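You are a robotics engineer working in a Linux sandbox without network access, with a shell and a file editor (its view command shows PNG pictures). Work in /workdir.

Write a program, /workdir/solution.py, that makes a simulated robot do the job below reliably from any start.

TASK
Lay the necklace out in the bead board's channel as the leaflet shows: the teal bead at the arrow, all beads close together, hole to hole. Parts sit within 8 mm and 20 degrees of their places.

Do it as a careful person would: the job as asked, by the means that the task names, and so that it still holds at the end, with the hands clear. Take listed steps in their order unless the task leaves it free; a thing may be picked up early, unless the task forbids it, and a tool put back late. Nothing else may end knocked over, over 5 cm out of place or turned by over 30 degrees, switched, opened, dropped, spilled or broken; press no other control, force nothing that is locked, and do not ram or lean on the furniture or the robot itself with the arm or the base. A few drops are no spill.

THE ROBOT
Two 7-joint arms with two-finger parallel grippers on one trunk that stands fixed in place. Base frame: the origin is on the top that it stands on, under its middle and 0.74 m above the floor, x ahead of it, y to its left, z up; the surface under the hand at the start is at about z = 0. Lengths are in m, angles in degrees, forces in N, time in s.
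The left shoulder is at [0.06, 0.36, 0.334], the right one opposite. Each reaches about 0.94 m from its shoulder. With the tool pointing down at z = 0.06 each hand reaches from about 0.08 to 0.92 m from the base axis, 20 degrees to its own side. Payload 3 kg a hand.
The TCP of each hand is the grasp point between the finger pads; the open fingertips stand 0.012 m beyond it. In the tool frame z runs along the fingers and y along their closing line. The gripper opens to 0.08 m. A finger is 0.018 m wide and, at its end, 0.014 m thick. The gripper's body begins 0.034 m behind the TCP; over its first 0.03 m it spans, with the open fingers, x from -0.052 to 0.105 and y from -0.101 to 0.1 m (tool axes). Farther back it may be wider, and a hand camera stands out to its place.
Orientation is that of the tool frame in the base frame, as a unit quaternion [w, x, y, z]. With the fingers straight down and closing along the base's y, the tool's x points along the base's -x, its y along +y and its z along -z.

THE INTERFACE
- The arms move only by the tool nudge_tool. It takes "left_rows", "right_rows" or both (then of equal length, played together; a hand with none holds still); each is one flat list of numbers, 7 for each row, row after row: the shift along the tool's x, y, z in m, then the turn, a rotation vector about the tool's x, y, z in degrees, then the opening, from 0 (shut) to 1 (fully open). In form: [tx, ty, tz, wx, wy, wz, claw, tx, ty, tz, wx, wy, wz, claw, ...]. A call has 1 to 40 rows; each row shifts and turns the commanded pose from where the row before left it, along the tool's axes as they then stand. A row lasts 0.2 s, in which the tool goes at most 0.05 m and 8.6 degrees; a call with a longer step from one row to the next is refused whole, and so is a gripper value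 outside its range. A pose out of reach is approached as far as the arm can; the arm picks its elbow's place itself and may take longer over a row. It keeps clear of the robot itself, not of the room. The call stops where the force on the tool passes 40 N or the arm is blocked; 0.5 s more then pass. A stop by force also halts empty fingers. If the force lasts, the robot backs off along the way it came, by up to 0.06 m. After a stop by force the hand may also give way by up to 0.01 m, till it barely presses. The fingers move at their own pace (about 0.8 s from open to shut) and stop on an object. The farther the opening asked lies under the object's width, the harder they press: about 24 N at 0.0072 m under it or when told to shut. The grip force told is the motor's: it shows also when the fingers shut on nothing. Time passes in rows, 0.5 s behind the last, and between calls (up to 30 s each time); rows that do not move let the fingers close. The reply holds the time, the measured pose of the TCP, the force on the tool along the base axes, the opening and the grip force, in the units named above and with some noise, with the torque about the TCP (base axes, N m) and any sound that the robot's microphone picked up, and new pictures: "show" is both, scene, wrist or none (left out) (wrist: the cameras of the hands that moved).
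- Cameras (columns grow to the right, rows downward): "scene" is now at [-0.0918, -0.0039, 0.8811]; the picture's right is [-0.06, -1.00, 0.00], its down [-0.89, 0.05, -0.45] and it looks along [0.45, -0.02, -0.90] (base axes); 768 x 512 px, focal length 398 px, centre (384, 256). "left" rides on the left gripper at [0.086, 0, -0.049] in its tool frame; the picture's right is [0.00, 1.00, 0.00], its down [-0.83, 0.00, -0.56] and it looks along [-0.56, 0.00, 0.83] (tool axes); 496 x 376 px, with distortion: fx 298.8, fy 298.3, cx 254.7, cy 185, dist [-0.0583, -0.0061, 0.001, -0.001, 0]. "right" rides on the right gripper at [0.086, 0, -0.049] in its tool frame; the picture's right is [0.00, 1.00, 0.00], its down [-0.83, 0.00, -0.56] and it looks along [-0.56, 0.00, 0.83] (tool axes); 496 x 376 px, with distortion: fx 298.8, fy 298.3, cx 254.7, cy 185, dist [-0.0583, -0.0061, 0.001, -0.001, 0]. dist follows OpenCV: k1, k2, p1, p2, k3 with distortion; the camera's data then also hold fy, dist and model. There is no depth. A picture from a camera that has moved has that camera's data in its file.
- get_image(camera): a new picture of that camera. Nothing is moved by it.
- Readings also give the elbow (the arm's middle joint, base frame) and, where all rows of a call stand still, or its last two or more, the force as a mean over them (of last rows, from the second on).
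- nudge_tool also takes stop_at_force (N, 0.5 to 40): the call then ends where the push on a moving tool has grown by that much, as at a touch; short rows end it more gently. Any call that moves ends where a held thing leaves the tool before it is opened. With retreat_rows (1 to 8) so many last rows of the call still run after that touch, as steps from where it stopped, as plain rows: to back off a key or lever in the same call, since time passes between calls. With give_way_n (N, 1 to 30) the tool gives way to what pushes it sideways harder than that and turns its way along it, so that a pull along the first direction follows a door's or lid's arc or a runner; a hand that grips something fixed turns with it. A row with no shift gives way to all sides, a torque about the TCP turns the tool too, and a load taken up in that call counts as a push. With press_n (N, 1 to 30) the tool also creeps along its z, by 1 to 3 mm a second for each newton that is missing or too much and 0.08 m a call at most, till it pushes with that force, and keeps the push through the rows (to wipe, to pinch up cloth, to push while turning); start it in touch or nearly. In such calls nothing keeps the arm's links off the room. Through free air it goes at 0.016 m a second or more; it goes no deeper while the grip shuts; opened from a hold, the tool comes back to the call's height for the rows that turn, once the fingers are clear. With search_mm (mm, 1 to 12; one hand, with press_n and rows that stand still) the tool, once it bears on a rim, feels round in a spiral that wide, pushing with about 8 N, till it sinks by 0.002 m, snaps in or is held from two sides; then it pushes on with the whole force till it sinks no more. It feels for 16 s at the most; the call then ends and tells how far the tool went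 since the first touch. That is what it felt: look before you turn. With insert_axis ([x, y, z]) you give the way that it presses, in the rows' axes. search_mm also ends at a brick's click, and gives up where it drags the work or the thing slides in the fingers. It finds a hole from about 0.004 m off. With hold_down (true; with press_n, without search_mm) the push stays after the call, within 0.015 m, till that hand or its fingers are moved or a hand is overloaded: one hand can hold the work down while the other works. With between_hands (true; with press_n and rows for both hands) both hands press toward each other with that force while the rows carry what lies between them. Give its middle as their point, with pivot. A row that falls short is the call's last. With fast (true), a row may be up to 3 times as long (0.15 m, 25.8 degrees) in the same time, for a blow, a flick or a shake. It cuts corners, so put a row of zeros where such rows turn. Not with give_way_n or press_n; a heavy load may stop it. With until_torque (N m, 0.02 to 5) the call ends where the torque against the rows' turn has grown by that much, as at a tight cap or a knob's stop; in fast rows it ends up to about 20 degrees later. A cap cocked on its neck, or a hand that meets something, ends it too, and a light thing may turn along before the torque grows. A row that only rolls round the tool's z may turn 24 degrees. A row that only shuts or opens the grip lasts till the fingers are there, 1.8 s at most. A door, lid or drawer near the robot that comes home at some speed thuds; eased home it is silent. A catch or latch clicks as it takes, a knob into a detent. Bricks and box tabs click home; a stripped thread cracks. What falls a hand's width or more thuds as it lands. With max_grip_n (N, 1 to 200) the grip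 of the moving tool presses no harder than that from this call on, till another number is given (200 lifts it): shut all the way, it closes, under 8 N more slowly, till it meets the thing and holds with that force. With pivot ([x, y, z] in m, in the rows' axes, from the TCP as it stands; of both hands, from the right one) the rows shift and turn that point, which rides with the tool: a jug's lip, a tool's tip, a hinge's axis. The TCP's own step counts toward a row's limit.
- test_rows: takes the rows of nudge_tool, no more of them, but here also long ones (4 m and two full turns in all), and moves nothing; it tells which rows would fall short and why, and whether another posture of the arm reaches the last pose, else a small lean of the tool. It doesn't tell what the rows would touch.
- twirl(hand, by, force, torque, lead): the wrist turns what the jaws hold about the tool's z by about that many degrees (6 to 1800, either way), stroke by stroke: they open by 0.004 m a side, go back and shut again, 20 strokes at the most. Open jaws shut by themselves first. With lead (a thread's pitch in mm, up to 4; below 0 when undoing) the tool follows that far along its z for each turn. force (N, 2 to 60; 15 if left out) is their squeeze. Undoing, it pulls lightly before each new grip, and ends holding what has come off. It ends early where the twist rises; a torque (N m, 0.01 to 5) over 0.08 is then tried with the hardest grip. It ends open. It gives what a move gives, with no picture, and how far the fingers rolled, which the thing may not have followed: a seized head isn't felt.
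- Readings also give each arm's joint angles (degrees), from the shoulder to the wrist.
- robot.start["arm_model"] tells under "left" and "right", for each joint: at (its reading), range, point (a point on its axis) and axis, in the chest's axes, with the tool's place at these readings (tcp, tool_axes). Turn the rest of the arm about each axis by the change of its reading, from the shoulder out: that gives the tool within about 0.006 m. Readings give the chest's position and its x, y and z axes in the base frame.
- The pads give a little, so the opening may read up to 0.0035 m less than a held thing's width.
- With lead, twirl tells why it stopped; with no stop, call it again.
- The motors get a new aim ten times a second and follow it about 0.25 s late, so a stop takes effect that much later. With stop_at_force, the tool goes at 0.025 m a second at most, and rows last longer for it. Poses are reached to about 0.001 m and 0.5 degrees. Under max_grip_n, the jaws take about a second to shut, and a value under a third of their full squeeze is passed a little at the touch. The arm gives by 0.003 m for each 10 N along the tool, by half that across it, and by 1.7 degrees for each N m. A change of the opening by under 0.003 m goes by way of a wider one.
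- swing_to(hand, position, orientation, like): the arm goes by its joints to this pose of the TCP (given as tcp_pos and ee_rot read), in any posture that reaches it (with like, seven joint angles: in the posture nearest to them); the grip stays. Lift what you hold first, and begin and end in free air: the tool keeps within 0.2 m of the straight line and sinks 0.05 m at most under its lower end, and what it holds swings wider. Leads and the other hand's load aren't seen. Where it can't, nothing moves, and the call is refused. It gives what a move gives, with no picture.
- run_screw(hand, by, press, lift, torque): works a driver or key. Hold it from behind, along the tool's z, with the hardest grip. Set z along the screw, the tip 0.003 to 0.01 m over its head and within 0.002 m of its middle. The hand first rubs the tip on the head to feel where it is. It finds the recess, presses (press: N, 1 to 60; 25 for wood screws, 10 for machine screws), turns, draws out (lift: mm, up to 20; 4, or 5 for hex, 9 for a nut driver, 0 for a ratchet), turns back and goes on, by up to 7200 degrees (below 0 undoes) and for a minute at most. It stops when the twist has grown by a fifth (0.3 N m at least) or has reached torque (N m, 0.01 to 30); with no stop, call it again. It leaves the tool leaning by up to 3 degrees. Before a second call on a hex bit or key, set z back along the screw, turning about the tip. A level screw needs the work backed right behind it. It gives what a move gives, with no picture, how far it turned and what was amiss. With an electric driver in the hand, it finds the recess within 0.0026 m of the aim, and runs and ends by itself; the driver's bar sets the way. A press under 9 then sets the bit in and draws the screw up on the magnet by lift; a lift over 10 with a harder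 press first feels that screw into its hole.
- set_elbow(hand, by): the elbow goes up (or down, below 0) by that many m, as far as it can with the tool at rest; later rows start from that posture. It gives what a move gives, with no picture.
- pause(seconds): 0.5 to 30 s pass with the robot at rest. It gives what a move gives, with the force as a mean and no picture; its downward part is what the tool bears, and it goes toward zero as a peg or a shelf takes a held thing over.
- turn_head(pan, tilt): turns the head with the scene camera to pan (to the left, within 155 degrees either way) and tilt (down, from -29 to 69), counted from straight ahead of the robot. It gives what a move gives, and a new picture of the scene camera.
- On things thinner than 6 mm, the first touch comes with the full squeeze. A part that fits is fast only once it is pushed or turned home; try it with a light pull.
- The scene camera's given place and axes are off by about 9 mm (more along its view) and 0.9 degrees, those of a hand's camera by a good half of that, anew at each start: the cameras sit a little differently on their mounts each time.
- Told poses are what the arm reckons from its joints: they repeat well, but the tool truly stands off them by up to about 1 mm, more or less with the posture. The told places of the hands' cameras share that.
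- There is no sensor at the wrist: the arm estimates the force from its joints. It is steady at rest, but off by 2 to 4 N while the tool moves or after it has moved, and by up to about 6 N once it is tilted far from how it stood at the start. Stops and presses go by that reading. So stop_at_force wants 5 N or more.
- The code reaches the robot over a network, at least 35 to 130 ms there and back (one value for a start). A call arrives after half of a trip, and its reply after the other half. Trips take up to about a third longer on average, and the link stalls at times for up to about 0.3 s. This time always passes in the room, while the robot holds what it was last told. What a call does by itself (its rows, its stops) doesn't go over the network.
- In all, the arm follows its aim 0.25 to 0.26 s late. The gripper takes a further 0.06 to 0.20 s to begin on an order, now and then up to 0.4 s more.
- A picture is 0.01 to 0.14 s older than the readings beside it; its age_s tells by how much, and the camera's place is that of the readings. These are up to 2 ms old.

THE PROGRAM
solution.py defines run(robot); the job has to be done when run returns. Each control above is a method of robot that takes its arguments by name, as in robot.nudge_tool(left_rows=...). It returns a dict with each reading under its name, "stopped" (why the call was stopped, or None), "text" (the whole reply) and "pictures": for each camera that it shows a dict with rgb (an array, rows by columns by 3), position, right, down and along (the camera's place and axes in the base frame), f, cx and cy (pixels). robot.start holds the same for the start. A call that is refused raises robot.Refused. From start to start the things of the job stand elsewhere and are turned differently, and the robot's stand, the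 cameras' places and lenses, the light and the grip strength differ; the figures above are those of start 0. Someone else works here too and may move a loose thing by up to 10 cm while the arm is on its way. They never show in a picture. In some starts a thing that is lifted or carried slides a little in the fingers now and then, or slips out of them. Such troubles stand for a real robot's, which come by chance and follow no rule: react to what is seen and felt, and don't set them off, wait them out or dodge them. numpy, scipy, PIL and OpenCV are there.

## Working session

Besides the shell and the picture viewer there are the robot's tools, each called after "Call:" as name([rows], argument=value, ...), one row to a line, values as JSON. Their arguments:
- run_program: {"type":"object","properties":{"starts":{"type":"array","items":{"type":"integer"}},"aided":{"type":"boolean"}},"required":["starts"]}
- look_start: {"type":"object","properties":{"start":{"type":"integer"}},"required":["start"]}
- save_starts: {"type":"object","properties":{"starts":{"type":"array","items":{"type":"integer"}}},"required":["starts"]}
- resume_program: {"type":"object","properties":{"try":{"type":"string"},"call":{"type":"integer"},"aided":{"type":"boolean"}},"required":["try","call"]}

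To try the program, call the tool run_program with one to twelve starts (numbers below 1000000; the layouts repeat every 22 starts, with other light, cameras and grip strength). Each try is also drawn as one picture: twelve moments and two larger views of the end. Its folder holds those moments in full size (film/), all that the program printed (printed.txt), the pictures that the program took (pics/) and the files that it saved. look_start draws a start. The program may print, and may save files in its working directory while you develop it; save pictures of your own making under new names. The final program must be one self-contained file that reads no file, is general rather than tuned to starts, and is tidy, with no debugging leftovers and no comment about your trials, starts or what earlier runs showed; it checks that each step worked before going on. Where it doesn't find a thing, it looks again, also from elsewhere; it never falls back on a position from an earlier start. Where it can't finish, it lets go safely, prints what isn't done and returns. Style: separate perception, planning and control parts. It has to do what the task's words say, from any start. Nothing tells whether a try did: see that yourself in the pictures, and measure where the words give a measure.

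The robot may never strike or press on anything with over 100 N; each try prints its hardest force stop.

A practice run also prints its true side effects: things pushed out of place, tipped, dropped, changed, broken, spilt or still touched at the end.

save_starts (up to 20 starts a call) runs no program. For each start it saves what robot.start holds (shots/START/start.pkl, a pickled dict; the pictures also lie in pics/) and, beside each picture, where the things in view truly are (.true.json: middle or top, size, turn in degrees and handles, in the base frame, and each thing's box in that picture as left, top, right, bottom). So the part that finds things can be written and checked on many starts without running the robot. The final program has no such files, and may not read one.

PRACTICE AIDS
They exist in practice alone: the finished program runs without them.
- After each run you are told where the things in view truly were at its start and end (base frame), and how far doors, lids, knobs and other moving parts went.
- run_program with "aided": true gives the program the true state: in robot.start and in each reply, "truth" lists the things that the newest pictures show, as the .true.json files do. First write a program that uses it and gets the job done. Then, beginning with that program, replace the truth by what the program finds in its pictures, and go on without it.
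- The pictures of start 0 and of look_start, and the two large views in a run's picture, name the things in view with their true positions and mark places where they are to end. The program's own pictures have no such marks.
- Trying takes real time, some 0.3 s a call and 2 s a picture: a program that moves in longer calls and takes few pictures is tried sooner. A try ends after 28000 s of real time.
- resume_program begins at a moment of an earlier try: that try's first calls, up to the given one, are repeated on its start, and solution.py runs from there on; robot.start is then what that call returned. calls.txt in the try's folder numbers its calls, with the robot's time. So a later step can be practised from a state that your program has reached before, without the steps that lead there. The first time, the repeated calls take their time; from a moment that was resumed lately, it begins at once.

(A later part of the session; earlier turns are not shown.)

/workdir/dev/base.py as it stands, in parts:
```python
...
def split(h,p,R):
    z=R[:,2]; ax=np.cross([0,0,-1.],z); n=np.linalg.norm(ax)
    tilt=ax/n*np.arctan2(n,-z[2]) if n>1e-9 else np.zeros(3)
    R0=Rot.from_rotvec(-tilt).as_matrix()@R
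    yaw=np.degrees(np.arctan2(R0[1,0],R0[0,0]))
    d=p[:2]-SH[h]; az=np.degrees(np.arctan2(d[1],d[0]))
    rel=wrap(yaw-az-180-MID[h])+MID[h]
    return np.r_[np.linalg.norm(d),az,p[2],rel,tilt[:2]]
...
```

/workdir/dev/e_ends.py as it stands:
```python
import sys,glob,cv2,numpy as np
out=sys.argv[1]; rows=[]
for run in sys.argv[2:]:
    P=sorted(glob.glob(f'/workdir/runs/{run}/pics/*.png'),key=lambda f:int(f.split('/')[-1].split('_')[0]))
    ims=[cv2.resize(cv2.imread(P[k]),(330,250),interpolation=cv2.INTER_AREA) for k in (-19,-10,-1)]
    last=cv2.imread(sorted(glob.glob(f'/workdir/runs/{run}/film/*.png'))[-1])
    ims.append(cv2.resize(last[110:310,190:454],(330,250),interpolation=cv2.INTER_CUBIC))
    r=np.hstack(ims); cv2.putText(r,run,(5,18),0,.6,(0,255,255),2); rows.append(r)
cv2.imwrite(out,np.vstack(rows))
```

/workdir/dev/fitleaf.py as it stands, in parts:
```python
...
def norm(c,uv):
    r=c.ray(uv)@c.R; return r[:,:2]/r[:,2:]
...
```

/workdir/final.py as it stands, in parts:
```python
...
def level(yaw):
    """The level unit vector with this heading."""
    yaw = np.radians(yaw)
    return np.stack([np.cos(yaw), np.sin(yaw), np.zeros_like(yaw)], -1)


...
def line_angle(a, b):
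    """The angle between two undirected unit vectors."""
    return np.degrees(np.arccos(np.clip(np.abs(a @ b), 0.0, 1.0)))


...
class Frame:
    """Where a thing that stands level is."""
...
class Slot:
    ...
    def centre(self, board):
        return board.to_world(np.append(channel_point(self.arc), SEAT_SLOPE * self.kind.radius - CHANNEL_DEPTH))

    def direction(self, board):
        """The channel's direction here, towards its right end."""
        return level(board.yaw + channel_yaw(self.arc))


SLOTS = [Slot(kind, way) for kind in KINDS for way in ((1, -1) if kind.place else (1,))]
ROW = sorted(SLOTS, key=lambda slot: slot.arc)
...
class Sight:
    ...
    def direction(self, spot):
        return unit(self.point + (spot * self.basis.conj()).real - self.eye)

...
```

Call:
run_program(starts=[311,313,316,319,320,321,322,323,325,326,327,329])

```text
start 311: the program ran to its end; ended at 955 s after 737 calls; force stops 0; side effects: none; picture: runs/031_start311/film.png
truly, at the start (base frame, m): bead board middle [0.25, -0.019, 0.01], turned -168.0 degrees; large teal barrel bead middle [0.192, 0.192, 0.014], turned 147.0 degrees; gold melon bead middle [0.32, 0.217, 0.019], turned -90.0 degrees; gold melon bead middle [0.32, 0.161, 0.019], turned -90.0 degrees; red barrel bead middle [0.271, 0.195, 0.022], turned -105.0 degrees; red barrel bead middle [0.147, -0.218, 0.012], turned 71.0 degrees; white melon bead middle [0.444, -0.159, 0.011], turned -49.0 degrees; white melon bead middle [0.32, -0.257, 0.02], turned -90.0 degrees; blue barrel bead middle [0.421, -0.306, 0.012], turned 40.0 degrees; blue barrel bead middle [0.32, 0.273, 0.021], turned -90.0 degrees; orange faceted bead middle [0.37, 0.175, 0.019], turned -90.0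 degrees; orange faceted bead middle [0.326, 0.378, 0.011], turned -167.0 degrees; green barrel bead middle [0.278, 0.382, 0.01], turned -149.0 degrees; green barrel bead middle [0.204, -0.216, 0.01], turned -20.0 degrees; purple faceted bead middle [0.32, -0.369, 0.018], turned -90.0 degrees; purple faceted bead middle [0.27, 0.315, 0.018], turned -90.0 degrees
truly, at the end (base frame, m): bead board middle [0.25, -0.019, 0.01], turned -168.0 degrees; large teal barrel bead middle [0.237, 0.052, 0.032], turned -170.0 degrees; gold melon bead middle [0.211, 0.042, 0.027], turned -151.0 degrees; gold melon bead middle [0.263, 0.053, 0.027], turned -5.0 degrees; red barrel bead middle [0.284, 0.048, 0.03], turned -20.0 degrees; red barrel bead middle [0.193, 0.029, 0.03], turned 44.0 degrees; white melon bead middle [0.305, 0.036, 0.028], turned 138.0 degrees; white melon bead middle [0.179, 0.011, 0.028], turned 59.0 degrees; blue barrel bead middle [0.171, -0.01, 0.029], turned -105.0 degrees; blue barrel bead middle [0.32, 0.02, 0.029], turned -51.0 degrees; orange faceted bead middle [0.332, 0.0, 0.028], turned -68.0 degrees; orange faceted bead middle [0.168, -0.033, 0.028], turned 86.0 degrees; green barrel bead middle [0.338, -0.02, 0.027], turned 102.0 degrees; green barrel bead middle [0.171, -0.056, 0.027], turned -79.0 degrees; purple faceted bead middle [0.175, -0.076, 0.026], turned 101.0 degrees; purple faceted bead middle [0.342, -0.041, 0.026], turned -79.0 degrees
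Gripping again: the white bead has slid in the fingers
Looking again: the orange bead isn't where it was
Gripping again: the green bead has slid in the fingers
The necklace is laid out.

start 313: the program ran to its end; ended at 945 s after 767 calls; force stops 0; side effects: none; picture: runs/031_start313/film.png
truly, at the start (base frame, m): bead board middle [0.294, 0.028, 0.01], turned -89.0 degrees; large teal barrel bead middle [0.217, 0.259, 0.024], turned -105.0 degrees; gold melon bead middle [0.276, 0.287, 0.019], turned -105.0 degrees; gold melon bead middle [0.251, 0.191, 0.009], turned -101.0 degrees; red barrel bead middle [0.235, 0.327, 0.022], turned -105.0 degrees; red barrel bead middle [0.335, -0.4, 0.012], turned -87.0 degrees; white melon bead middle [0.431, -0.136, 0.011], turned -65.0 degrees; white melon bead middle [0.32, -0.207, 0.02], turned -90.0 degrees; blue barrel bead middle [0.472, -0.226, 0.011], turned 123.0 degrees; blue barrel bead middle [0.29, 0.341, 0.021], turned -105.0 degrees; orange faceted bead middle [0.301, 0.381, 0.02], turned 148.0 degrees; green barrel bead middle [0.484, 0.376, 0.01], turned -22.0 degrees; green barrel bead middle [0.232, -0.228, 0.009], turned -59.0 degrees; purple faceted bead middle [0.253, 0.395, 0.018], turned -105.0 degrees; black barrel bead middle [0.153, -0.12, 0.009], turned -120.0 degrees; leaflet middle [0.599, 0.045, 0.133], turned -89.0 degrees
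truly, at the end (base frame, m): bead board middle [0.294, 0.028, 0.01], turned -89.0 degrees; large teal barrel bead middle [0.222, 0.026, 0.032], turned -90.0 degrees; gold melon bead middle [0.227, 0.0, 0.027], turned -72.0 degrees; gold melon bead middle [0.225, 0.052, 0.028], turned -105.0 degrees; red barrel bead middle [0.234, 0.072, 0.03], turned 59.0 degrees; red barrel bead middle [0.237, -0.02, 0.03], turned 125.0 degrees; white melon bead middle [0.249, 0.09, 0.028], turned 40.0 degrees; white melon bead middle [0.253, -0.037, 0.028], turned 142.0 degrees; blue barrel bead middle [0.271, -0.049, 0.029], turned 148.0 degrees; blue barrel bead middle [0.269, 0.104, 0.029], turned 28.0 degrees; orange faceted bead middle [0.294, -0.056, 0.028], turned 172.0 degrees; orange faceted bead middle [0.291, 0.111, 0.028], turned -171.0 degrees; green barrel bead middle [0.312, 0.113, 0.027], turned -179.0 degrees; green barrel bead middle [0.314, -0.057, 0.027], turned 173.0 degrees; purple faceted bead middle [0.336, -0.057, 0.026], turned -179.0 degrees; black barrel bead middle [0.355, -0.056, 0.026], turned 180.0 degrees
Gripping again: the teal bead has slid in the fingers
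Gripping again: the orange bead has slid in the fingers
The necklace is laid out.

start 316: the program ran to its end; ended at 1107 s after 794 calls; force stops 0; side effects: none; picture: runs/031_start316/film.png
truly, at the start (base frame, m): bead board middle [0.206, -0.015, 0.01], turned -12.0 degrees; large teal barrel bead middle [0.27, 0.175, 0.024], turned -90.0 degrees; gold melon bead middle [0.32, 0.217, 0.019], turned -90.0 degrees; gold melon bead middle [0.32, 0.161, 0.019], turned -90.0 degrees; red barrel bead middle [0.27, 0.264, 0.022], turned 86.0 degrees; red barrel bead middle [0.145, -0.197, 0.012], turned 109.0 degrees; white melon bead middle [0.386, -0.212, 0.02], turned -88.0 degrees; white melon bead middle [0.339, -0.294, 0.021], turned 136.0 degrees; blue barrel bead middle [0.391, -0.352, 0.021], turned -88.0 degrees; blue barrel bead middle [0.32, 0.273, 0.021], turned -90.0 degrees; orange faceted bead middle [0.437, 0.156, 0.01], turned 63.0 degrees; orange faceted bead middle [0.289, 0.375, 0.01], turned 147.0 degrees; green barrel bead middle [0.366, 0.441, 0.01], turned -119.0 degrees; green barrel bead middle [0.18, -0.313, 0.01], turned -90.0 degrees; purple faceted bead middle [0.227, -0.319, 0.009], turned -150.0 degrees; purple faceted bead middle [0.27, 0.315, 0.018], turned -90.0 degrees
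truly, at the end (base frame, m): bead board middle [0.206, -0.015, 0.01], turned -12.0 degrees; large teal barrel bead middle [0.19, -0.085, 0.032], turned -11.0 degrees; gold melon bead middle [0.166, -0.075, 0.028], turned -26.0 degrees; gold melon bead middle [0.216, -0.087, 0.028], turned 5.0 degrees; red barrel bead middle [0.237, -0.082, 0.03], turned -163.0 degrees; red barrel bead middle [0.148, -0.062, 0.03], turned 140.0 degrees; white melon bead middle [0.258, -0.071, 0.028], turned -141.0 degrees; white melon bead middle [0.134, -0.043, 0.028], turned 116.0 degrees; blue barrel bead middle [0.275, -0.056, 0.029], turned -130.0 degrees; blue barrel bead middle [0.127, -0.022, 0.029], turned 108.0 degrees; orange faceted bead middle [0.287, -0.035, 0.028], turned 70.0 degrees; orange faceted bead middle [0.124, 0.001, 0.028], turned -95.0 degrees; green barrel bead middle [0.293, -0.014, 0.027], turned -102.0 degrees; green barrel bead middle [0.127, 0.022, 0.027], turned 74.0 degrees; purple faceted bead middle [0.298, 0.007, 0.026], turned -102.0 degrees; purple faceted bead middle [0.132, 0.043, 0.026], turned 78.0 degrees
Gripping again: the orange bead has slid in the fingers
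Looking again: stopped in row 14 (left hand): the held thing left the tool; the commanded pose is now the measured one
Gripping again: the pink bead has slid in the fingers
The necklace is laid out.

start 319: the program ran to its end; ended at 1000 s after 719 calls; force stops 0; side effects: none; picture: runs/031_start319/film.png
truly, at the start (base frame, m): bead board middle [0.314, 0.092, 0.01], turned -92.0 degrees; large teal barrel bead middle [0.137, 0.235, 0.014], turned -46.0 degrees; gold melon bead middle [0.32, 0.317, 0.019], turned -90.0 degrees; gold melon bead middle [0.32, 0.261, 0.019], turned -90.0 degrees; red barrel bead middle [0.268, 0.387, 0.023], turned 172.0 degrees; red barrel bead middle [0.268, -0.315, 0.012], turned -18.0 degrees; white melon bead middle [0.417, -0.101, 0.011], turned 89.0 degrees; white melon bead middle [0.32, -0.157, 0.02], turned -90.0 degrees; blue barrel bead middle [0.371, -0.353, 0.011], turned 34.0 degrees; blue barrel bead middle [0.32, 0.373, 0.021], turned -90.0 degrees; orange faceted bead middle [0.37, 0.275, 0.019], turned -90.0 degrees; orange faceted bead middle [0.323, 0.48, 0.01], turned 62.0 degrees; green barrel bead middle [0.37, 0.415, 0.019], turned -90.0 degrees; green barrel bead middle [0.113, -0.12, 0.01], turned -1.0 degrees; purple faceted bead middle [0.277, -0.382, 0.009], turned -154.0 degrees; black barrel bead middle [0.32, -0.101, 0.018], turned -90.0 degrees
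truly, at the end (base frame, m): bead board middle [0.314, 0.092, 0.01], turned -92.0 degrees; large teal barrel bead middle [0.242, 0.095, 0.032], turned -94.0 degrees; gold melon bead middle [0.246, 0.069, 0.028], turned -78.0 degrees; gold melon bead middle [0.247, 0.121, 0.027], turned 71.0 degrees; red barrel bead middle [0.258, 0.14, 0.03], turned -122.0 degrees; red barrel bead middle [0.254, 0.048, 0.03], turned 120.0 degrees; white melon bead middle [0.274, 0.158, 0.028], turned 36.0 degrees; white melon bead middle [0.269, 0.029, 0.028], turned 139.0 degrees; blue barrel bead middle [0.288, 0.016, 0.029], turned -30.0 degrees; blue barrel bead middle [0.293, 0.169, 0.029], turned 26.0 degrees; orange faceted bead middle [0.315, 0.176, 0.028], turned 8.0 degrees; orange faceted bead middle [0.311, 0.009, 0.028], turned -7.0 degrees; green barrel bead middle [0.336, 0.176, 0.027], turned 179.0 degrees; green barrel bead middle [0.331, 0.006, 0.027], turned -2.0 degrees; purple faceted bead middle [0.351, 0.006, 0.026], turned 178.0 degrees; purple faceted bead middle [0.355, 0.176, 0.026], turned 178.0 degrees
Looking again: the white bead isn't where it was
The necklace is laid out.

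start 320: the program ran to its end; ended at 1049 s after 793 calls; force stops 0; side effects: none; picture: runs/031_start320/film.png
truly, at the start (base frame, m): bead board middle [0.3, -0.039, 0.01], turned 177.0 degrees; large teal barrel bead middle [0.166, 0.117, 0.014], turned 21.0 degrees; gold melon bead middle [0.32, 0.217, 0.019], turned -90.0 degrees; gold melon bead middle [0.32, 0.161, 0.019], turned -90.0 degrees; red barrel bead middle [0.248, 0.222, 0.024], turned -72.0 degrees; red barrel bead middle [0.253, -0.384, 0.025], turned -55.0 degrees; white melon bead middle [0.37, -0.215, 0.02], turned -90.0 degrees; white melon bead middle [0.321, -0.3, 0.02], turned -72.0 degrees; blue barrel bead middle [0.416, -0.383, 0.011], turned 67.0 degrees; blue barrel bead middle [0.32, 0.273, 0.021], turned -90.0 degrees; orange faceted bead middle [0.412, 0.184, 0.01], turned 55.0 degrees; orange faceted bead middle [0.348, 0.401, 0.01], turned -92.0 degrees; green barrel bead middle [0.518, 0.286, 0.01], turned 134.0 degrees; green barrel bead middle [0.175, -0.286, 0.01], turned 33.0 degrees; purple faceted bead middle [0.298, -0.431, 0.009], turned -39.0 degrees; purple faceted bead middle [0.126, 0.252, 0.009], turned -56.0 degrees
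truly, at the end (base frame, m): bead board middle [0.3, -0.039, 0.01], turned 177.0 degrees; large teal barrel bead middle [0.304, 0.033, 0.032], turned -4.0 degrees; gold melon bead middle [0.277, 0.03, 0.027], turned -166.0 degrees; gold melon bead middle [0.33, 0.027, 0.028], turned -20.0 degrees; red barrel bead middle [0.257, 0.022, 0.03], turned -152.0 degrees; red barrel bead middle [0.349, 0.017, 0.03], turned 145.0 degrees; white melon bead middle [0.366, 0.0, 0.028], turned 126.0 degrees; white melon bead middle [0.238, 0.008, 0.028], turned -132.0 degrees; blue barrel bead middle [0.377, -0.019, 0.029], turned 115.0 degrees; blue barrel bead middle [0.225, -0.011, 0.029], turned -121.0 degrees; orange faceted bead middle [0.383, -0.041, 0.028], turned -85.0 degrees; orange faceted bead middle [0.217, -0.032, 0.028], turned 77.0 degrees; green barrel bead middle [0.384, -0.063, 0.027], turned 92.0 degrees; green barrel bead middle [0.214, -0.055, 0.027], turned 87.0 degrees; purple faceted bead middle [0.383, -0.084, 0.026], turned 87.0 degrees; purple faceted bead middle [0.213, -0.075, 0.026], turned 87.0 degrees
Looking again: the blue bead isn't where it was
Looking again: the fingers met something beside the purple bead
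Gripping again: the pink bead has slid in the fingers
The necklace is laid out.

start 321: the program ran to its end; ended at 1086 s after 808 calls; force stops 0; side effects: none; picture: runs/031_start321/film.png
truly, at the start (base frame, m): bead board middle [0.274, 0.069, 0.01], turned 90.0 degrees; large teal barrel bead middle [0.242, 0.32, 0.024], turned -93.0 degrees; gold melon bead middle [0.294, 0.359, 0.019], turned -93.0 degrees; gold melon bead middle [0.31, 0.26, 0.01], turned -43.0 degrees; red barrel bead middle [0.246, 0.39, 0.022], turned -93.0 degrees; red barrel bead middle [0.077, -0.205, 0.012], turned 22.0 degrees; white melon bead middle [0.369, -0.128, 0.021], turned 46.0 degrees; white melon bead middle [0.321, -0.228, 0.021], turned -36.0 degrees; blue barrel bead middle [0.418, -0.268, 0.011], turned 34.0 degrees; blue barrel bead middle [0.298, 0.415, 0.021], turned -93.0 degrees; orange faceted bead middle [0.457, 0.197, 0.01], turned 136.0 degrees; orange faceted bead middle [0.301, 0.471, 0.019], turned -93.0 degrees; green barrel bead middle [0.512, 0.419, 0.01], turned -142.0 degrees; green barrel bead middle [0.197, -0.16, 0.01], turned -100.0 degrees; purple faceted bead middle [0.32, -0.269, 0.018], turned -90.0 degrees; black barrel bead middle [0.32, -0.101, 0.018], turned -90.0 degrees
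truly, at the end (base frame, m): bead board middle [0.274, 0.069, 0.01], turned 90.0 degrees; large teal barrel bead middle [0.347, 0.069, 0.032], turned -92.0 degrees; gold melon bead middle [0.342, 0.096, 0.028], turned -72.0 degrees; gold melon bead middle [0.343, 0.044, 0.028], turned -100.0 degrees; red barrel bead middle [0.333, 0.115, 0.03], turned 119.0 degrees; red barrel bead middle [0.333, 0.023, 0.03], turned -120.0 degrees; white melon bead middle [0.317, 0.005, 0.028], turned -143.0 degrees; white melon bead middle [0.317, 0.133, 0.028], turned -40.0 degrees; blue barrel bead middle [0.298, -0.007, 0.029], turned -152.0 degrees; blue barrel bead middle [0.299, 0.146, 0.029], turned 153.0 degrees; orange faceted bead middle [0.277, 0.152, 0.028], turned -11.0 degrees; orange faceted bead middle [0.277, -0.014, 0.028], turned 8.0 degrees; green barrel bead middle [0.255, 0.154, 0.027], turned 0.0 degrees; green barrel bead middle [0.255, -0.016, 0.027], turned 0.0 degrees; purple faceted bead middle [0.234, -0.016, 0.026], turned 0.0 degrees; purple faceted bead middle [0.235, 0.154, 0.026], turned -1.0 degrees
Looking again: the blue bead has moved
The necklace is laid out.

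start 322: the program ran to its end; ended at 1136 s after 817 calls; force stops 0; side effects: none; picture: runs/031_start322/film.png
truly, at the start (base frame, m): bead board middle [0.268, -0.012, 0.01], turned -93.0 degrees; large teal barrel bead middle [0.208, 0.205, 0.014], turned 33.0 degrees; gold melon bead middle [0.32, 0.217, 0.019], turned -90.0 degrees; gold melon bead middle [0.32, 0.161, 0.019], turned -90.0 degrees; red barrel bead middle [0.14, 0.237, 0.012], turned 154.0 degrees; red barrel bead middle [0.173, -0.348, 0.012], turned -107.0 degrees; white melon bead middle [0.438, -0.178, 0.011], turned -165.0 degrees; white melon bead middle [0.32, -0.313, 0.021], turned -162.0 degrees; blue barrel bead middle [0.33, -0.477, 0.011], turned 163.0 degrees; blue barrel bead middle [0.32, 0.273, 0.021], turned -90.0 degrees; orange faceted bead middle [0.439, 0.132, 0.01], turned -154.0 degrees; orange faceted bead middle [0.32, 0.329, 0.019], turned -90.0 degrees; green barrel bead middle [0.454, 0.264, 0.01], turned 172.0 degrees; green barrel bead middle [0.162, -0.187, 0.01], turned 161.0 degrees; purple faceted bead middle [0.32, -0.369, 0.018], turned -90.0 degrees; purple faceted bead middle [0.23, 0.364, 0.01], turned 57.0 degrees
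truly, at the end (base frame, m): bead board middle [0.268, -0.012, 0.01], turned -93.0 degrees; large teal barrel bead middle [0.196, -0.008, 0.032], turned -94.0 degrees; gold melon bead middle [0.199, -0.034, 0.027], turned -76.0 degrees; gold melon bead middle [0.202, 0.018, 0.028], turned -109.0 degrees; red barrel bead middle [0.207, -0.055, 0.03], turned 118.0 degrees; red barrel bead middle [0.212, 0.037, 0.03], turned -125.0 degrees; white melon bead middle [0.229, 0.054, 0.028], turned 36.0 degrees; white melon bead middle [0.222, -0.073, 0.028], turned 138.0 degrees; blue barrel bead middle [0.239, -0.087, 0.029], turned 149.0 degrees; blue barrel bead middle [0.248, 0.065, 0.029], turned 24.0 degrees; orange faceted bead middle [0.261, -0.095, 0.028], turned -13.0 degrees; orange faceted bead middle [0.27, 0.071, 0.028], turned 7.0 degrees; green barrel bead middle [0.292, 0.072, 0.027], turned -2.0 degrees; green barrel bead middle [0.283, -0.098, 0.027], turned 177.0 degrees; purple faceted bead middle [0.304, -0.099, 0.026], turned -6.0 degrees; purple faceted bead middle [0.313, 0.071, 0.026], turned -3.0 degrees
Gripping again: the gold bead has slid in the fingers
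Gripping again: the green bead has slid in the fingers
Gripping again: the black bead has slid in the fingers
Gripping again: the pink bead has slid in the fingers
Gripping again: the pink bead has slid in the fingers
The necklace is laid out.

start 323: the program ran to its end; ended at 1031 s after 737 calls; force stops 0; side effects: none; picture: runs/031_start323/film.png
truly, at the start (base frame, m): bead board middle [0.316, -0.033, 0.01], turned -89.0 degrees; large teal barrel bead middle [0.149, 0.172, 0.014], turned 47.0 degrees; gold melon bead middle [0.33, 0.212, 0.019], turned -88.0 degrees; gold melon bead middle [0.335, 0.1, 0.01], turned -151.0 degrees; red barrel bead middle [0.21, 0.256, 0.012], turned 80.0 degrees; red barrel bead middle [0.198, -0.352, 0.022], turned -115.0 degrees; white melon bead middle [0.461, -0.162, 0.011], turned 33.0 degrees; white melon bead middle [0.285, -0.285, 0.02], turned -115.0 degrees; blue barrel bead middle [0.321, -0.415, 0.011], turned 44.0 degrees; blue barrel bead middle [0.328, 0.267, 0.021], turned -88.0 degrees; orange faceted bead middle [0.42, 0.16, 0.01], turned 165.0 degrees; orange faceted bead middle [0.316, 0.38, 0.01], turned 110.0 degrees; green barrel bead middle [0.455, 0.386, 0.01], turned -156.0 degrees; green barrel bead middle [0.218, -0.309, 0.02], turned -62.0 degrees; purple faceted bead middle [0.237, -0.386, 0.018], turned -115.0 degrees; purple faceted bead middle [0.189, 0.356, 0.009], turned 116.0 degrees
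truly, at the end (base frame, m): bead board middle [0.316, -0.033, 0.01], turned -89.0 degrees; large teal barrel bead middle [0.244, -0.034, 0.032], turned 90.0 degrees; gold melon bead middle [0.248, -0.06, 0.028], turned -72.0 degrees; gold melon bead middle [0.247, -0.008, 0.028], turned -106.0 degrees; red barrel bead middle [0.256, 0.012, 0.03], turned -119.0 degrees; red barrel bead middle [0.258, -0.08, 0.03], turned -59.0 degrees; white melon bead middle [0.271, 0.03, 0.028], turned 42.0 degrees; white melon bead middle [0.274, -0.097, 0.028], turned 142.0 degrees; blue barrel bead middle [0.293, -0.11, 0.029], turned -27.0 degrees; blue barrel bead middle [0.29, 0.043, 0.029], turned 26.0 degrees; orange faceted bead middle [0.312, 0.05, 0.028], turned -171.0 degrees; orange faceted bead middle [0.315, -0.116, 0.028], turned 174.0 degrees; green barrel bead middle [0.333, 0.052, 0.027], turned 2.0 degrees; green barrel bead middle [0.337, -0.118, 0.027], turned 1.0 degrees; purple faceted bead middle [0.357, -0.117, 0.026], turned -1.0 degrees; purple faceted bead middle [0.355, 0.053, 0.026], turned 0.0 degrees
Looking again: the pink bead isn't where it was
The necklace is laid out.

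start 325: the program ran to its end; ended at 885 s after 653 calls; force stops 0; side effects: none; picture: runs/031_start325/film.png
truly, at the start (base frame, m): bead board middle [0.291, 0.09, 0.01], turned -86.0 degrees; large teal barrel bead middle [0.252, 0.253, 0.027], turned 171.0 degrees; gold melon bead middle [0.32, 0.317, 0.019], turned -90.0 degrees; gold melon bead middle [0.32, 0.261, 0.019], turned -90.0 degrees; red barrel bead middle [0.187, 0.363, 0.012], turned 150.0 degrees; red barrel bead middle [0.179, -0.125, 0.012], turned 147.0 degrees; white melon bead middle [0.368, -0.061, 0.011], turned -96.0 degrees; white melon bead middle [0.382, -0.18, 0.02], turned -80.0 degrees; blue barrel bead middle [0.448, -0.269, 0.021], turned -80.0 degrees; blue barrel bead middle [0.32, 0.373, 0.021], turned -90.0 degrees; orange faceted bead middle [0.37, 0.275, 0.019], turned -90.0 degrees; orange faceted bead middle [0.303, 0.508, 0.01], turned 67.0 degrees; green barrel bead middle [0.47, 0.4, 0.01], turned -97.0 degrees; green barrel bead middle [0.252, -0.169, 0.01], turned -152.0 degrees; purple faceted bead middle [0.401, -0.291, 0.018], turned -80.0 degrees; black barrel bead middle [0.372, -0.125, 0.018], turned -80.0 degrees
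truly, at the end (base frame, m): bead board middle [0.291, 0.09, 0.01], turned -86.0 degrees; large teal barrel bead middle [0.219, 0.085, 0.032], turned 95.0 degrees; gold melon bead middle [0.225, 0.059, 0.028], turned -71.0 degrees; gold melon bead middle [0.221, 0.111, 0.027], turned 76.0 degrees; red barrel bead middle [0.229, 0.132, 0.03], turned 60.0 degrees; red barrel bead middle [0.236, 0.04, 0.03], turned -54.0 degrees; white melon bead middle [0.252, 0.023, 0.028], turned -36.0 degrees; white melon bead middle [0.244, 0.151, 0.028], turned 43.0 degrees; blue barrel bead middle [0.272, 0.012, 0.029], turned -24.0 degrees; blue barrel bead middle [0.262, 0.164, 0.029], turned 31.0 degrees; orange faceted bead middle [0.283, 0.173, 0.028], turned 12.0 degrees; orange faceted bead middle [0.295, 0.007, 0.028], turned 175.0 degrees; green barrel bead middle [0.305, 0.176, 0.027], turned -169.0 degrees; green barrel bead middle [0.316, 0.006, 0.027], turned -176.0 degrees; purple faceted bead middle [0.337, 0.008, 0.026], turned -176.0 degrees; purple faceted bead middle [0.326, 0.177, 0.026], turned -176.0 degrees
Looking again: the red bead isn't where it was
The necklace is laid out.

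start 326: the program ran to its end; ended at 1000 s after 749 calls; force stops 0; side effects: none; picture: runs/031_start326/film.png
truly, at the start (base frame, m): bead board middle [0.291, -0.009, 0.01], turned -90.0 degrees; large teal barrel bead middle [0.132, 0.166, 0.014], turned -57.0 degrees; gold melon bead middle [0.32, 0.217, 0.019], turned -90.0 degrees; gold melon bead middle [0.32, 0.161, 0.019], turned -90.0 degrees; red barrel bead middle [0.179, 0.265, 0.012], turned 147.0 degrees; red barrel bead middle [0.251, -0.375, 0.025], turned 162.0 degrees; white melon bead middle [0.444, -0.188, 0.011], turned 8.0 degrees; white melon bead middle [0.32, -0.257, 0.02], turned -90.0 degrees; blue barrel bead middle [0.415, -0.33, 0.011], turned 168.0 degrees; blue barrel bead middle [0.32, 0.273, 0.021], turned -90.0 degrees; orange faceted bead middle [0.37, 0.194, 0.02], turned -26.0 degrees; orange faceted bead middle [0.344, 0.378, 0.01], turned 166.0 degrees; green barrel bead middle [0.389, 0.435, 0.01], turned -146.0 degrees; green barrel bead middle [0.15, -0.249, 0.01], turned 91.0 degrees; purple faceted bead middle [0.361, -0.438, 0.009], turned -83.0 degrees; purple faceted bead middle [0.175, 0.424, 0.009], turned 177.0 degrees
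truly, at the end (base frame, m): bead board middle [0.291, -0.009, 0.01], turned -90.0 degrees; large teal barrel bead middle [0.218, -0.009, 0.032], turned -91.0 degrees; gold melon bead middle [0.222, -0.035, 0.027], turned -73.0 degrees; gold melon bead middle [0.223, 0.017, 0.027], turned 73.0 degrees; red barrel bead middle [0.232, 0.037, 0.03], turned -123.0 degrees; red barrel bead middle [0.232, -0.055, 0.03], turned 120.0 degrees; white melon bead middle [0.248, 0.055, 0.028], turned -142.0 degrees; white melon bead middle [0.247, -0.073, 0.028], turned 140.0 degrees; blue barrel bead middle [0.265, -0.085, 0.029], turned 152.0 degrees; blue barrel bead middle [0.267, 0.067, 0.029], turned 27.0 degrees; orange faceted bead middle [0.289, 0.074, 0.028], turned 8.0 degrees; orange faceted bead middle [0.287, -0.093, 0.028], turned 170.0 degrees; green barrel bead middle [0.311, 0.075, 0.027], turned -180.0 degrees; green barrel bead middle [0.309, -0.095, 0.027], turned -180.0 degrees; purple faceted bead middle [0.331, -0.095, 0.026], turned 180.0 degrees; purple faceted bead middle [0.331, 0.075, 0.026], turned 0.0 degrees
Looking again: the red bead isn't where it was
Looking again: the fingers met something beside the green bead
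The necklace is laid out.

start 327: the program ran to its end; ended at 926 s after 695 calls; force stops 0; side effects: none; picture: runs/031_start327/film.png
truly, at the start (base frame, m): bead board middle [0.252, -0.016, 0.01], turned -91.0 degrees; large teal barrel bead middle [0.254, 0.184, 0.027], turned -3.0 degrees; gold melon bead middle [0.32, 0.217, 0.019], turned -90.0 degrees; gold melon bead middle [0.32, 0.161, 0.019], turned -90.0 degrees; red barrel bead middle [0.27, 0.245, 0.022], turned -90.0 degrees; red barrel bead middle [0.217, -0.351, 0.012], turned 63.0 degrees; white melon bead middle [0.39, -0.172, 0.021], turned 43.0 degrees; white melon bead middle [0.337, -0.248, 0.02], turned -92.0 degrees; blue barrel bead middle [0.384, -0.347, 0.021], turned -92.0 degrees; blue barrel bead middle [0.32, 0.273, 0.021], turned -90.0 degrees; orange faceted bead middle [0.419, 0.141, 0.01], turned 89.0 degrees; orange faceted bead middle [0.335, 0.372, 0.01], turned 177.0 degrees; green barrel bead middle [0.492, 0.384, 0.01], turned -159.0 degrees; green barrel bead middle [0.228, -0.299, 0.01], turned 36.0 degrees; purple faceted bead middle [0.306, -0.437, 0.009], turned -118.0 degrees; purple faceted bead middle [0.191, 0.356, 0.009], turned 132.0 degrees
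truly, at the end (base frame, m): bead board middle [0.252, -0.016, 0.01], turned -91.0 degrees; large teal barrel bead middle [0.18, -0.015, 0.032], turned -94.0 degrees; gold melon bead middle [0.184, -0.041, 0.028], turned -75.0 degrees; gold melon bead middle [0.184, 0.011, 0.027], turned 72.0 degrees; red barrel bead middle [0.194, 0.03, 0.03], turned -121.0 degrees; red barrel bead middle [0.192, -0.061, 0.03], turned -63.0 degrees; white melon bead middle [0.209, 0.048, 0.028], turned 39.0 degrees; white melon bead middle [0.208, -0.079, 0.028], turned 141.0 degrees; blue barrel bead middle [0.226, -0.092, 0.029], turned 151.0 degrees; blue barrel bead middle [0.228, 0.06, 0.029], turned 27.0 degrees; orange faceted bead middle [0.251, 0.067, 0.028], turned 6.0 degrees; orange faceted bead middle [0.248, -0.099, 0.028], turned 170.0 degrees; green barrel bead middle [0.272, 0.068, 0.027], turned -1.0 degrees; green barrel bead middle [0.27, -0.102, 0.027], turned -1.0 degrees; purple faceted bead middle [0.291, -0.102, 0.026], turned -1.0 degrees; purple faceted bead middle [0.293, 0.068, 0.026], turned 180.0 degrees
Looking again: the red bead isn't where it was
The necklace is laid out.

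start 329: the program ran to its end; ended at 897 s after 734 calls; force stops 0; side effects: none; picture: runs/031_start329/film.png
truly, at the start (base frame, m): bead board middle [0.275, -0.029, 0.01], turned -91.0 degrees; large teal barrel bead middle [0.104, 0.076, 0.014], turned 33.0 degrees; gold melon bead middle [0.344, 0.213, 0.019], turned -87.0 degrees; gold melon bead middle [0.321, 0.103, 0.01], turned -14.0 degrees; red barrel bead middle [0.22, 0.267, 0.012], turned -49.0 degrees; red barrel bead middle [0.136, -0.262, 0.012], turned 34.0 degrees; white melon bead middle [0.418, -0.198, 0.01], turned 68.0 degrees; white melon bead middle [0.32, -0.257, 0.02], turned -90.0 degrees; blue barrel bead middle [0.412, -0.421, 0.011], turned -121.0 degrees; blue barrel bead middle [0.341, 0.269, 0.021], turned -87.0 degrees; orange faceted bead middle [0.395, 0.183, 0.019], turned 93.0 degrees; orange faceted bead middle [0.29, 0.374, 0.01], turned -48.0 degrees; green barrel bead middle [0.382, 0.409, 0.01], turned 110.0 degrees; green barrel bead middle [0.27, -0.285, 0.019], turned -90.0 degrees; purple faceted bead middle [0.253, -0.451, 0.009], turned -14.0 degrees; purple faceted bead middle [0.15, 0.272, 0.009], turned -24.0 degrees
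truly, at the end (base frame, m): bead board middle [0.275, -0.029, 0.01], turned -91.0 degrees; large teal barrel bead middle [0.203, -0.027, 0.032], turned -90.0 degrees; gold melon bead middle [0.207, -0.053, 0.027], turned -74.0 degrees; gold melon bead middle [0.208, -0.001, 0.027], turned 72.0 degrees; red barrel bead middle [0.218, 0.019, 0.03], turned -123.0 degrees; red barrel bead middle [0.215, -0.073, 0.03], turned -59.0 degrees; white melon bead middle [0.234, 0.036, 0.028], turned 38.0 degrees; white melon bead middle [0.231, -0.091, 0.028], turned 139.0 degrees; blue barrel bead middle [0.249, -0.105, 0.029], turned -29.0 degrees; blue barrel bead middle [0.253, 0.048, 0.029], turned 26.0 degrees; orange faceted bead middle [0.275, 0.055, 0.028], turned -171.0 degrees; orange faceted bead middle [0.271, -0.112, 0.028], turned -10.0 degrees; green barrel bead middle [0.296, 0.056, 0.027], turned -1.0 degrees; green barrel bead middle [0.292, -0.114, 0.027], turned 179.0 degrees; purple faceted bead middle [0.314, -0.115, 0.026], turned -1.0 degrees; purple faceted bead middle [0.317, 0.055, 0.026], turned -1.0 degrees
Looking again: the red bead isn't where it was
The necklace is laid out.
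```

```bash
cd /workdir; cmp solution.py final.py && cmp solution.py runs/031_start329/solution.py && echo same; python dev/e_ends.py v/ends031a.png 031_start311 031_start313 031_start316 031_start319 031_start320 031_start321; python dev/e_ends.py v/ends031b.png 031_start322 031_start323 031_start325 031_start326 031_start327 031_start329; cat runs/031_*/printed.txt | sed 's/the [a-z]* bead/the X bead/; s/row [0-9]* ([a-z]* hand)//' | sort | uniq -c; grep -l "slid" runs/031_*/printed.txt | wc -l
cat > dev/e_meas.py <<'E'
from lib import *
# true end places as told after run 031 (mm, degrees)
D={311:"250 -19 -168|teal 237 52 -170|gold 211 42 -151|gold 263 53 -5|red 284 48 -20|red 193 29 44|white 305 36 138|white 179 11 59|blue 171 -10 -105|blue 320 20 -51|orange 332 0 -68|orange 168 -33 86|green 338 -20 102|green 171 -56 -79|purple 175 -76 101|purple 342 -41 -79",
313:"294 28 -89|teal 222 26 -90|gold 227 0 -72|gold 225 52 -105|red 234 72 59|red 237 -20 125|white 249 90 40|white 253 -37 142|blue 271 -49 148|blue 269 104 28|orange 294 -56 172|orange 291 111 -171|green 312 113 -179|green 314 -57 173|purple 336 -57 -179|black 355 -56 180",
316:"206 -15 -12|teal 190 -85 -11|gold 166 -75 -26|gold 216 -87 5|red 237 -82 -163|red 148 -62 140|white 258 -71 -141|white 134 -43 116|blue 275 -56 -130|blue 127 -22 108|orange 287 -35 70|orange 124 1 -95|green 293 -14 -102|green 127 22 74|purple 298 7 -102|purple 132 43 78",
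319:"314 92 -92|teal 242 95 -94|gold 246 69 -78|gold 247 121 71|red 258 140 -122|red 254 48 120|white 274 158 36|white 269 29 139|blue 288 16 -30|blue 293 169 26|orange 315 176 8|orange 311 9 -7|green 336 176 179|green 331 6 -2|purple 351 6 178|purple 355 176 178",
320:"300 -39 177|teal 304 33 -4|gold 277 30 -166|gold 330 27 -20|red 257 22 -152|red 349 17 145|white 366 0 126|white 238 8 -132|blue 377 -19 115|blue 225 -11 -121|orange 383 -41 -85|orange 217 -32 77|green 384 -63 92|green 214 -55 87|purple 383 -84 87|purple 213 -75 87",
321:"274 69 90|teal 347 69 -92|gold 342 96 -72|gold 343 44 -100|red 333 115 119|red 333 23 -120|white 317 5 -143|white 317 133 -40|blue 298 -7 -152|blue 299 146 153|orange 277 152 -11|orange 277 -14 8|green 255 154 0|green 255 -16 0|purple 234 -16 0|purple 235 154 -1",
322:"268 -12 -93|teal 196 -8 -94|gold 199 -34 -76|gold 202 18 -109|red 207 -55 118|red 212 37 -125|white 229 54 36|white 222 -73 138|blue 239 -87 149|blue 248 65 24|orange 261 -95 -13|orange 270 71 7|green 292 72 -2|green 283 -98 177|purple 304 -99 -6|purple 313 71 -3",
323:"316 -33 -89|teal 244 -34 90|gold 248 -60 -72|gold 247 -8 -106|red 256 12 -119|red 258 -80 -59|white 271 30 42|white 274 -97 142|blue 293 -110 -27|blue 290 43 26|orange 312 50 -171|orange 315 -116 174|green 333 52 2|green 337 -118 1|purple 357 -117 -1|purple 355 53 0",
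325:"291 90 -86|teal 219 85 95|gold 225 59 -71|gold 221 111 76|red 229 132 60|red 236 40 -54|white 252 23 -36|white 244 151 43|blue 272 12 -24|blue 262 164 31|orange 283 173 12|orange 295 7 175|green 305 176 -169|green 316 6 -176|purple 337 8 -176|purple 326 177 -176",
326:"291 -9 -90|teal 218 -9 -91|gold 222 -35 -73|gold 223 17 73|red 232 37 -123|red 232 -55 120|white 248 55 -142|white 247 -73 140|blue 265 -85 152|blue 267 67 27|orange 289 74 8|orange 287 -93 170|green 311 75 -180|green 309 -95 -180|purple 331 -95 180|purple 331 75 0",
327:"252 -16 -91|teal 180 -15 -94|gold 184 -41 -75|gold 184 11 72|red 194 30 -121|red 192 -61 -63|white 209 48 39|white 208 -79 141|blue 226 -92 151|blue 228 60 27|orange 251 67 6|orange 248 -99 170|green 272 68 -1|green 270 -102 -1|purple 291 -102 -1|purple 293 68 180",
329:"275 -29 -91|teal 203 -27 -90|gold 207 -53 -74|gold 208 -1 72|red 218 19 -123|red 215 -73 -59|white 234 36 38|white 231 -91 139|blue 249 -105 -29|blue 253 48 26|orange 275 55 -171|orange 271 -112 -10|green 296 56 -1|green 292 -114 179|purple 314 -115 -1|purple 317 55 -1"}
for s,t in D.items():
    b,*beads=t.split('|'); x,y,a=map(float,b.split()); F=Frame(np.array([x/1e3,y/1e3,.02]),a); got={}
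    for e in beads:
        k,x,y,a=e.split(); c=np.array([float(x),float(y)])/1e3
        slot=min((q for q in SLOTS if q.kind.name==k),key=lambda q:np.linalg.norm(q.centre(F)[:2]-c))
        got[slot]=(c,np.linalg.norm(slot.centre(F)[:2]-c)*1e3,line_angle(level(float(a)),slot.direction(F)))
    gaps=[(np.linalg.norm(got[p][0]-got[q][0])-p.kind.half-q.kind.half)*1e3 for p,q in zip(ROW,ROW[1:]) if p in got and q in got]
    print(s,len(got),'miss %.1f mm  angle %.0f  gaps %.1f..%.1f'%(max(g[1] for g in got.values()),max(g[2] for g in got.values()),min(gaps),max(gaps)))
E
cd dev; python e_meas.py
```

```text
same
     12 Gripping again: the X bead has slid in the fingers
      1 Looking again: stopped in : the held thing left the tool; the commanded pose is now the measured one
      1 Looking again: the X bead has moved
      8 Looking again: the X bead isn't where it was
      2 Looking again: the fingers met something beside the X bead
     12 The necklace is laid out.
5
311 15 miss 2.1 mm  angle 6  gaps 0.9..3.4
313 15 miss 1.5 mm  angle 8  gaps 0.0..3.4
316 15 miss 2.2 mm  angle 5  gaps 1.1..3.2
319 15 miss 2.3 mm  angle 5  gaps -0.5..3.0
320 15 miss 1.2 mm  angle 5  gaps 0.5..3.2
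321 15 miss 1.3 mm  angle 8  gaps 0.5..3.0
322 15 miss 1.0 mm  angle 3  gaps 1.0..2.5
323 15 miss 0.9 mm  angle 3  gaps 0.5..2.5
325 15 miss 1.0 mm  angle 7  gaps 1.0..2.7
326 15 miss 2.0 mm  angle 3  gaps 0.5..2.6
327 15 miss 1.6 mm  angle 5  gaps 1.0..3.0
329 15 miss 1.5 mm  angle 2  gaps 1.0..2.6
```

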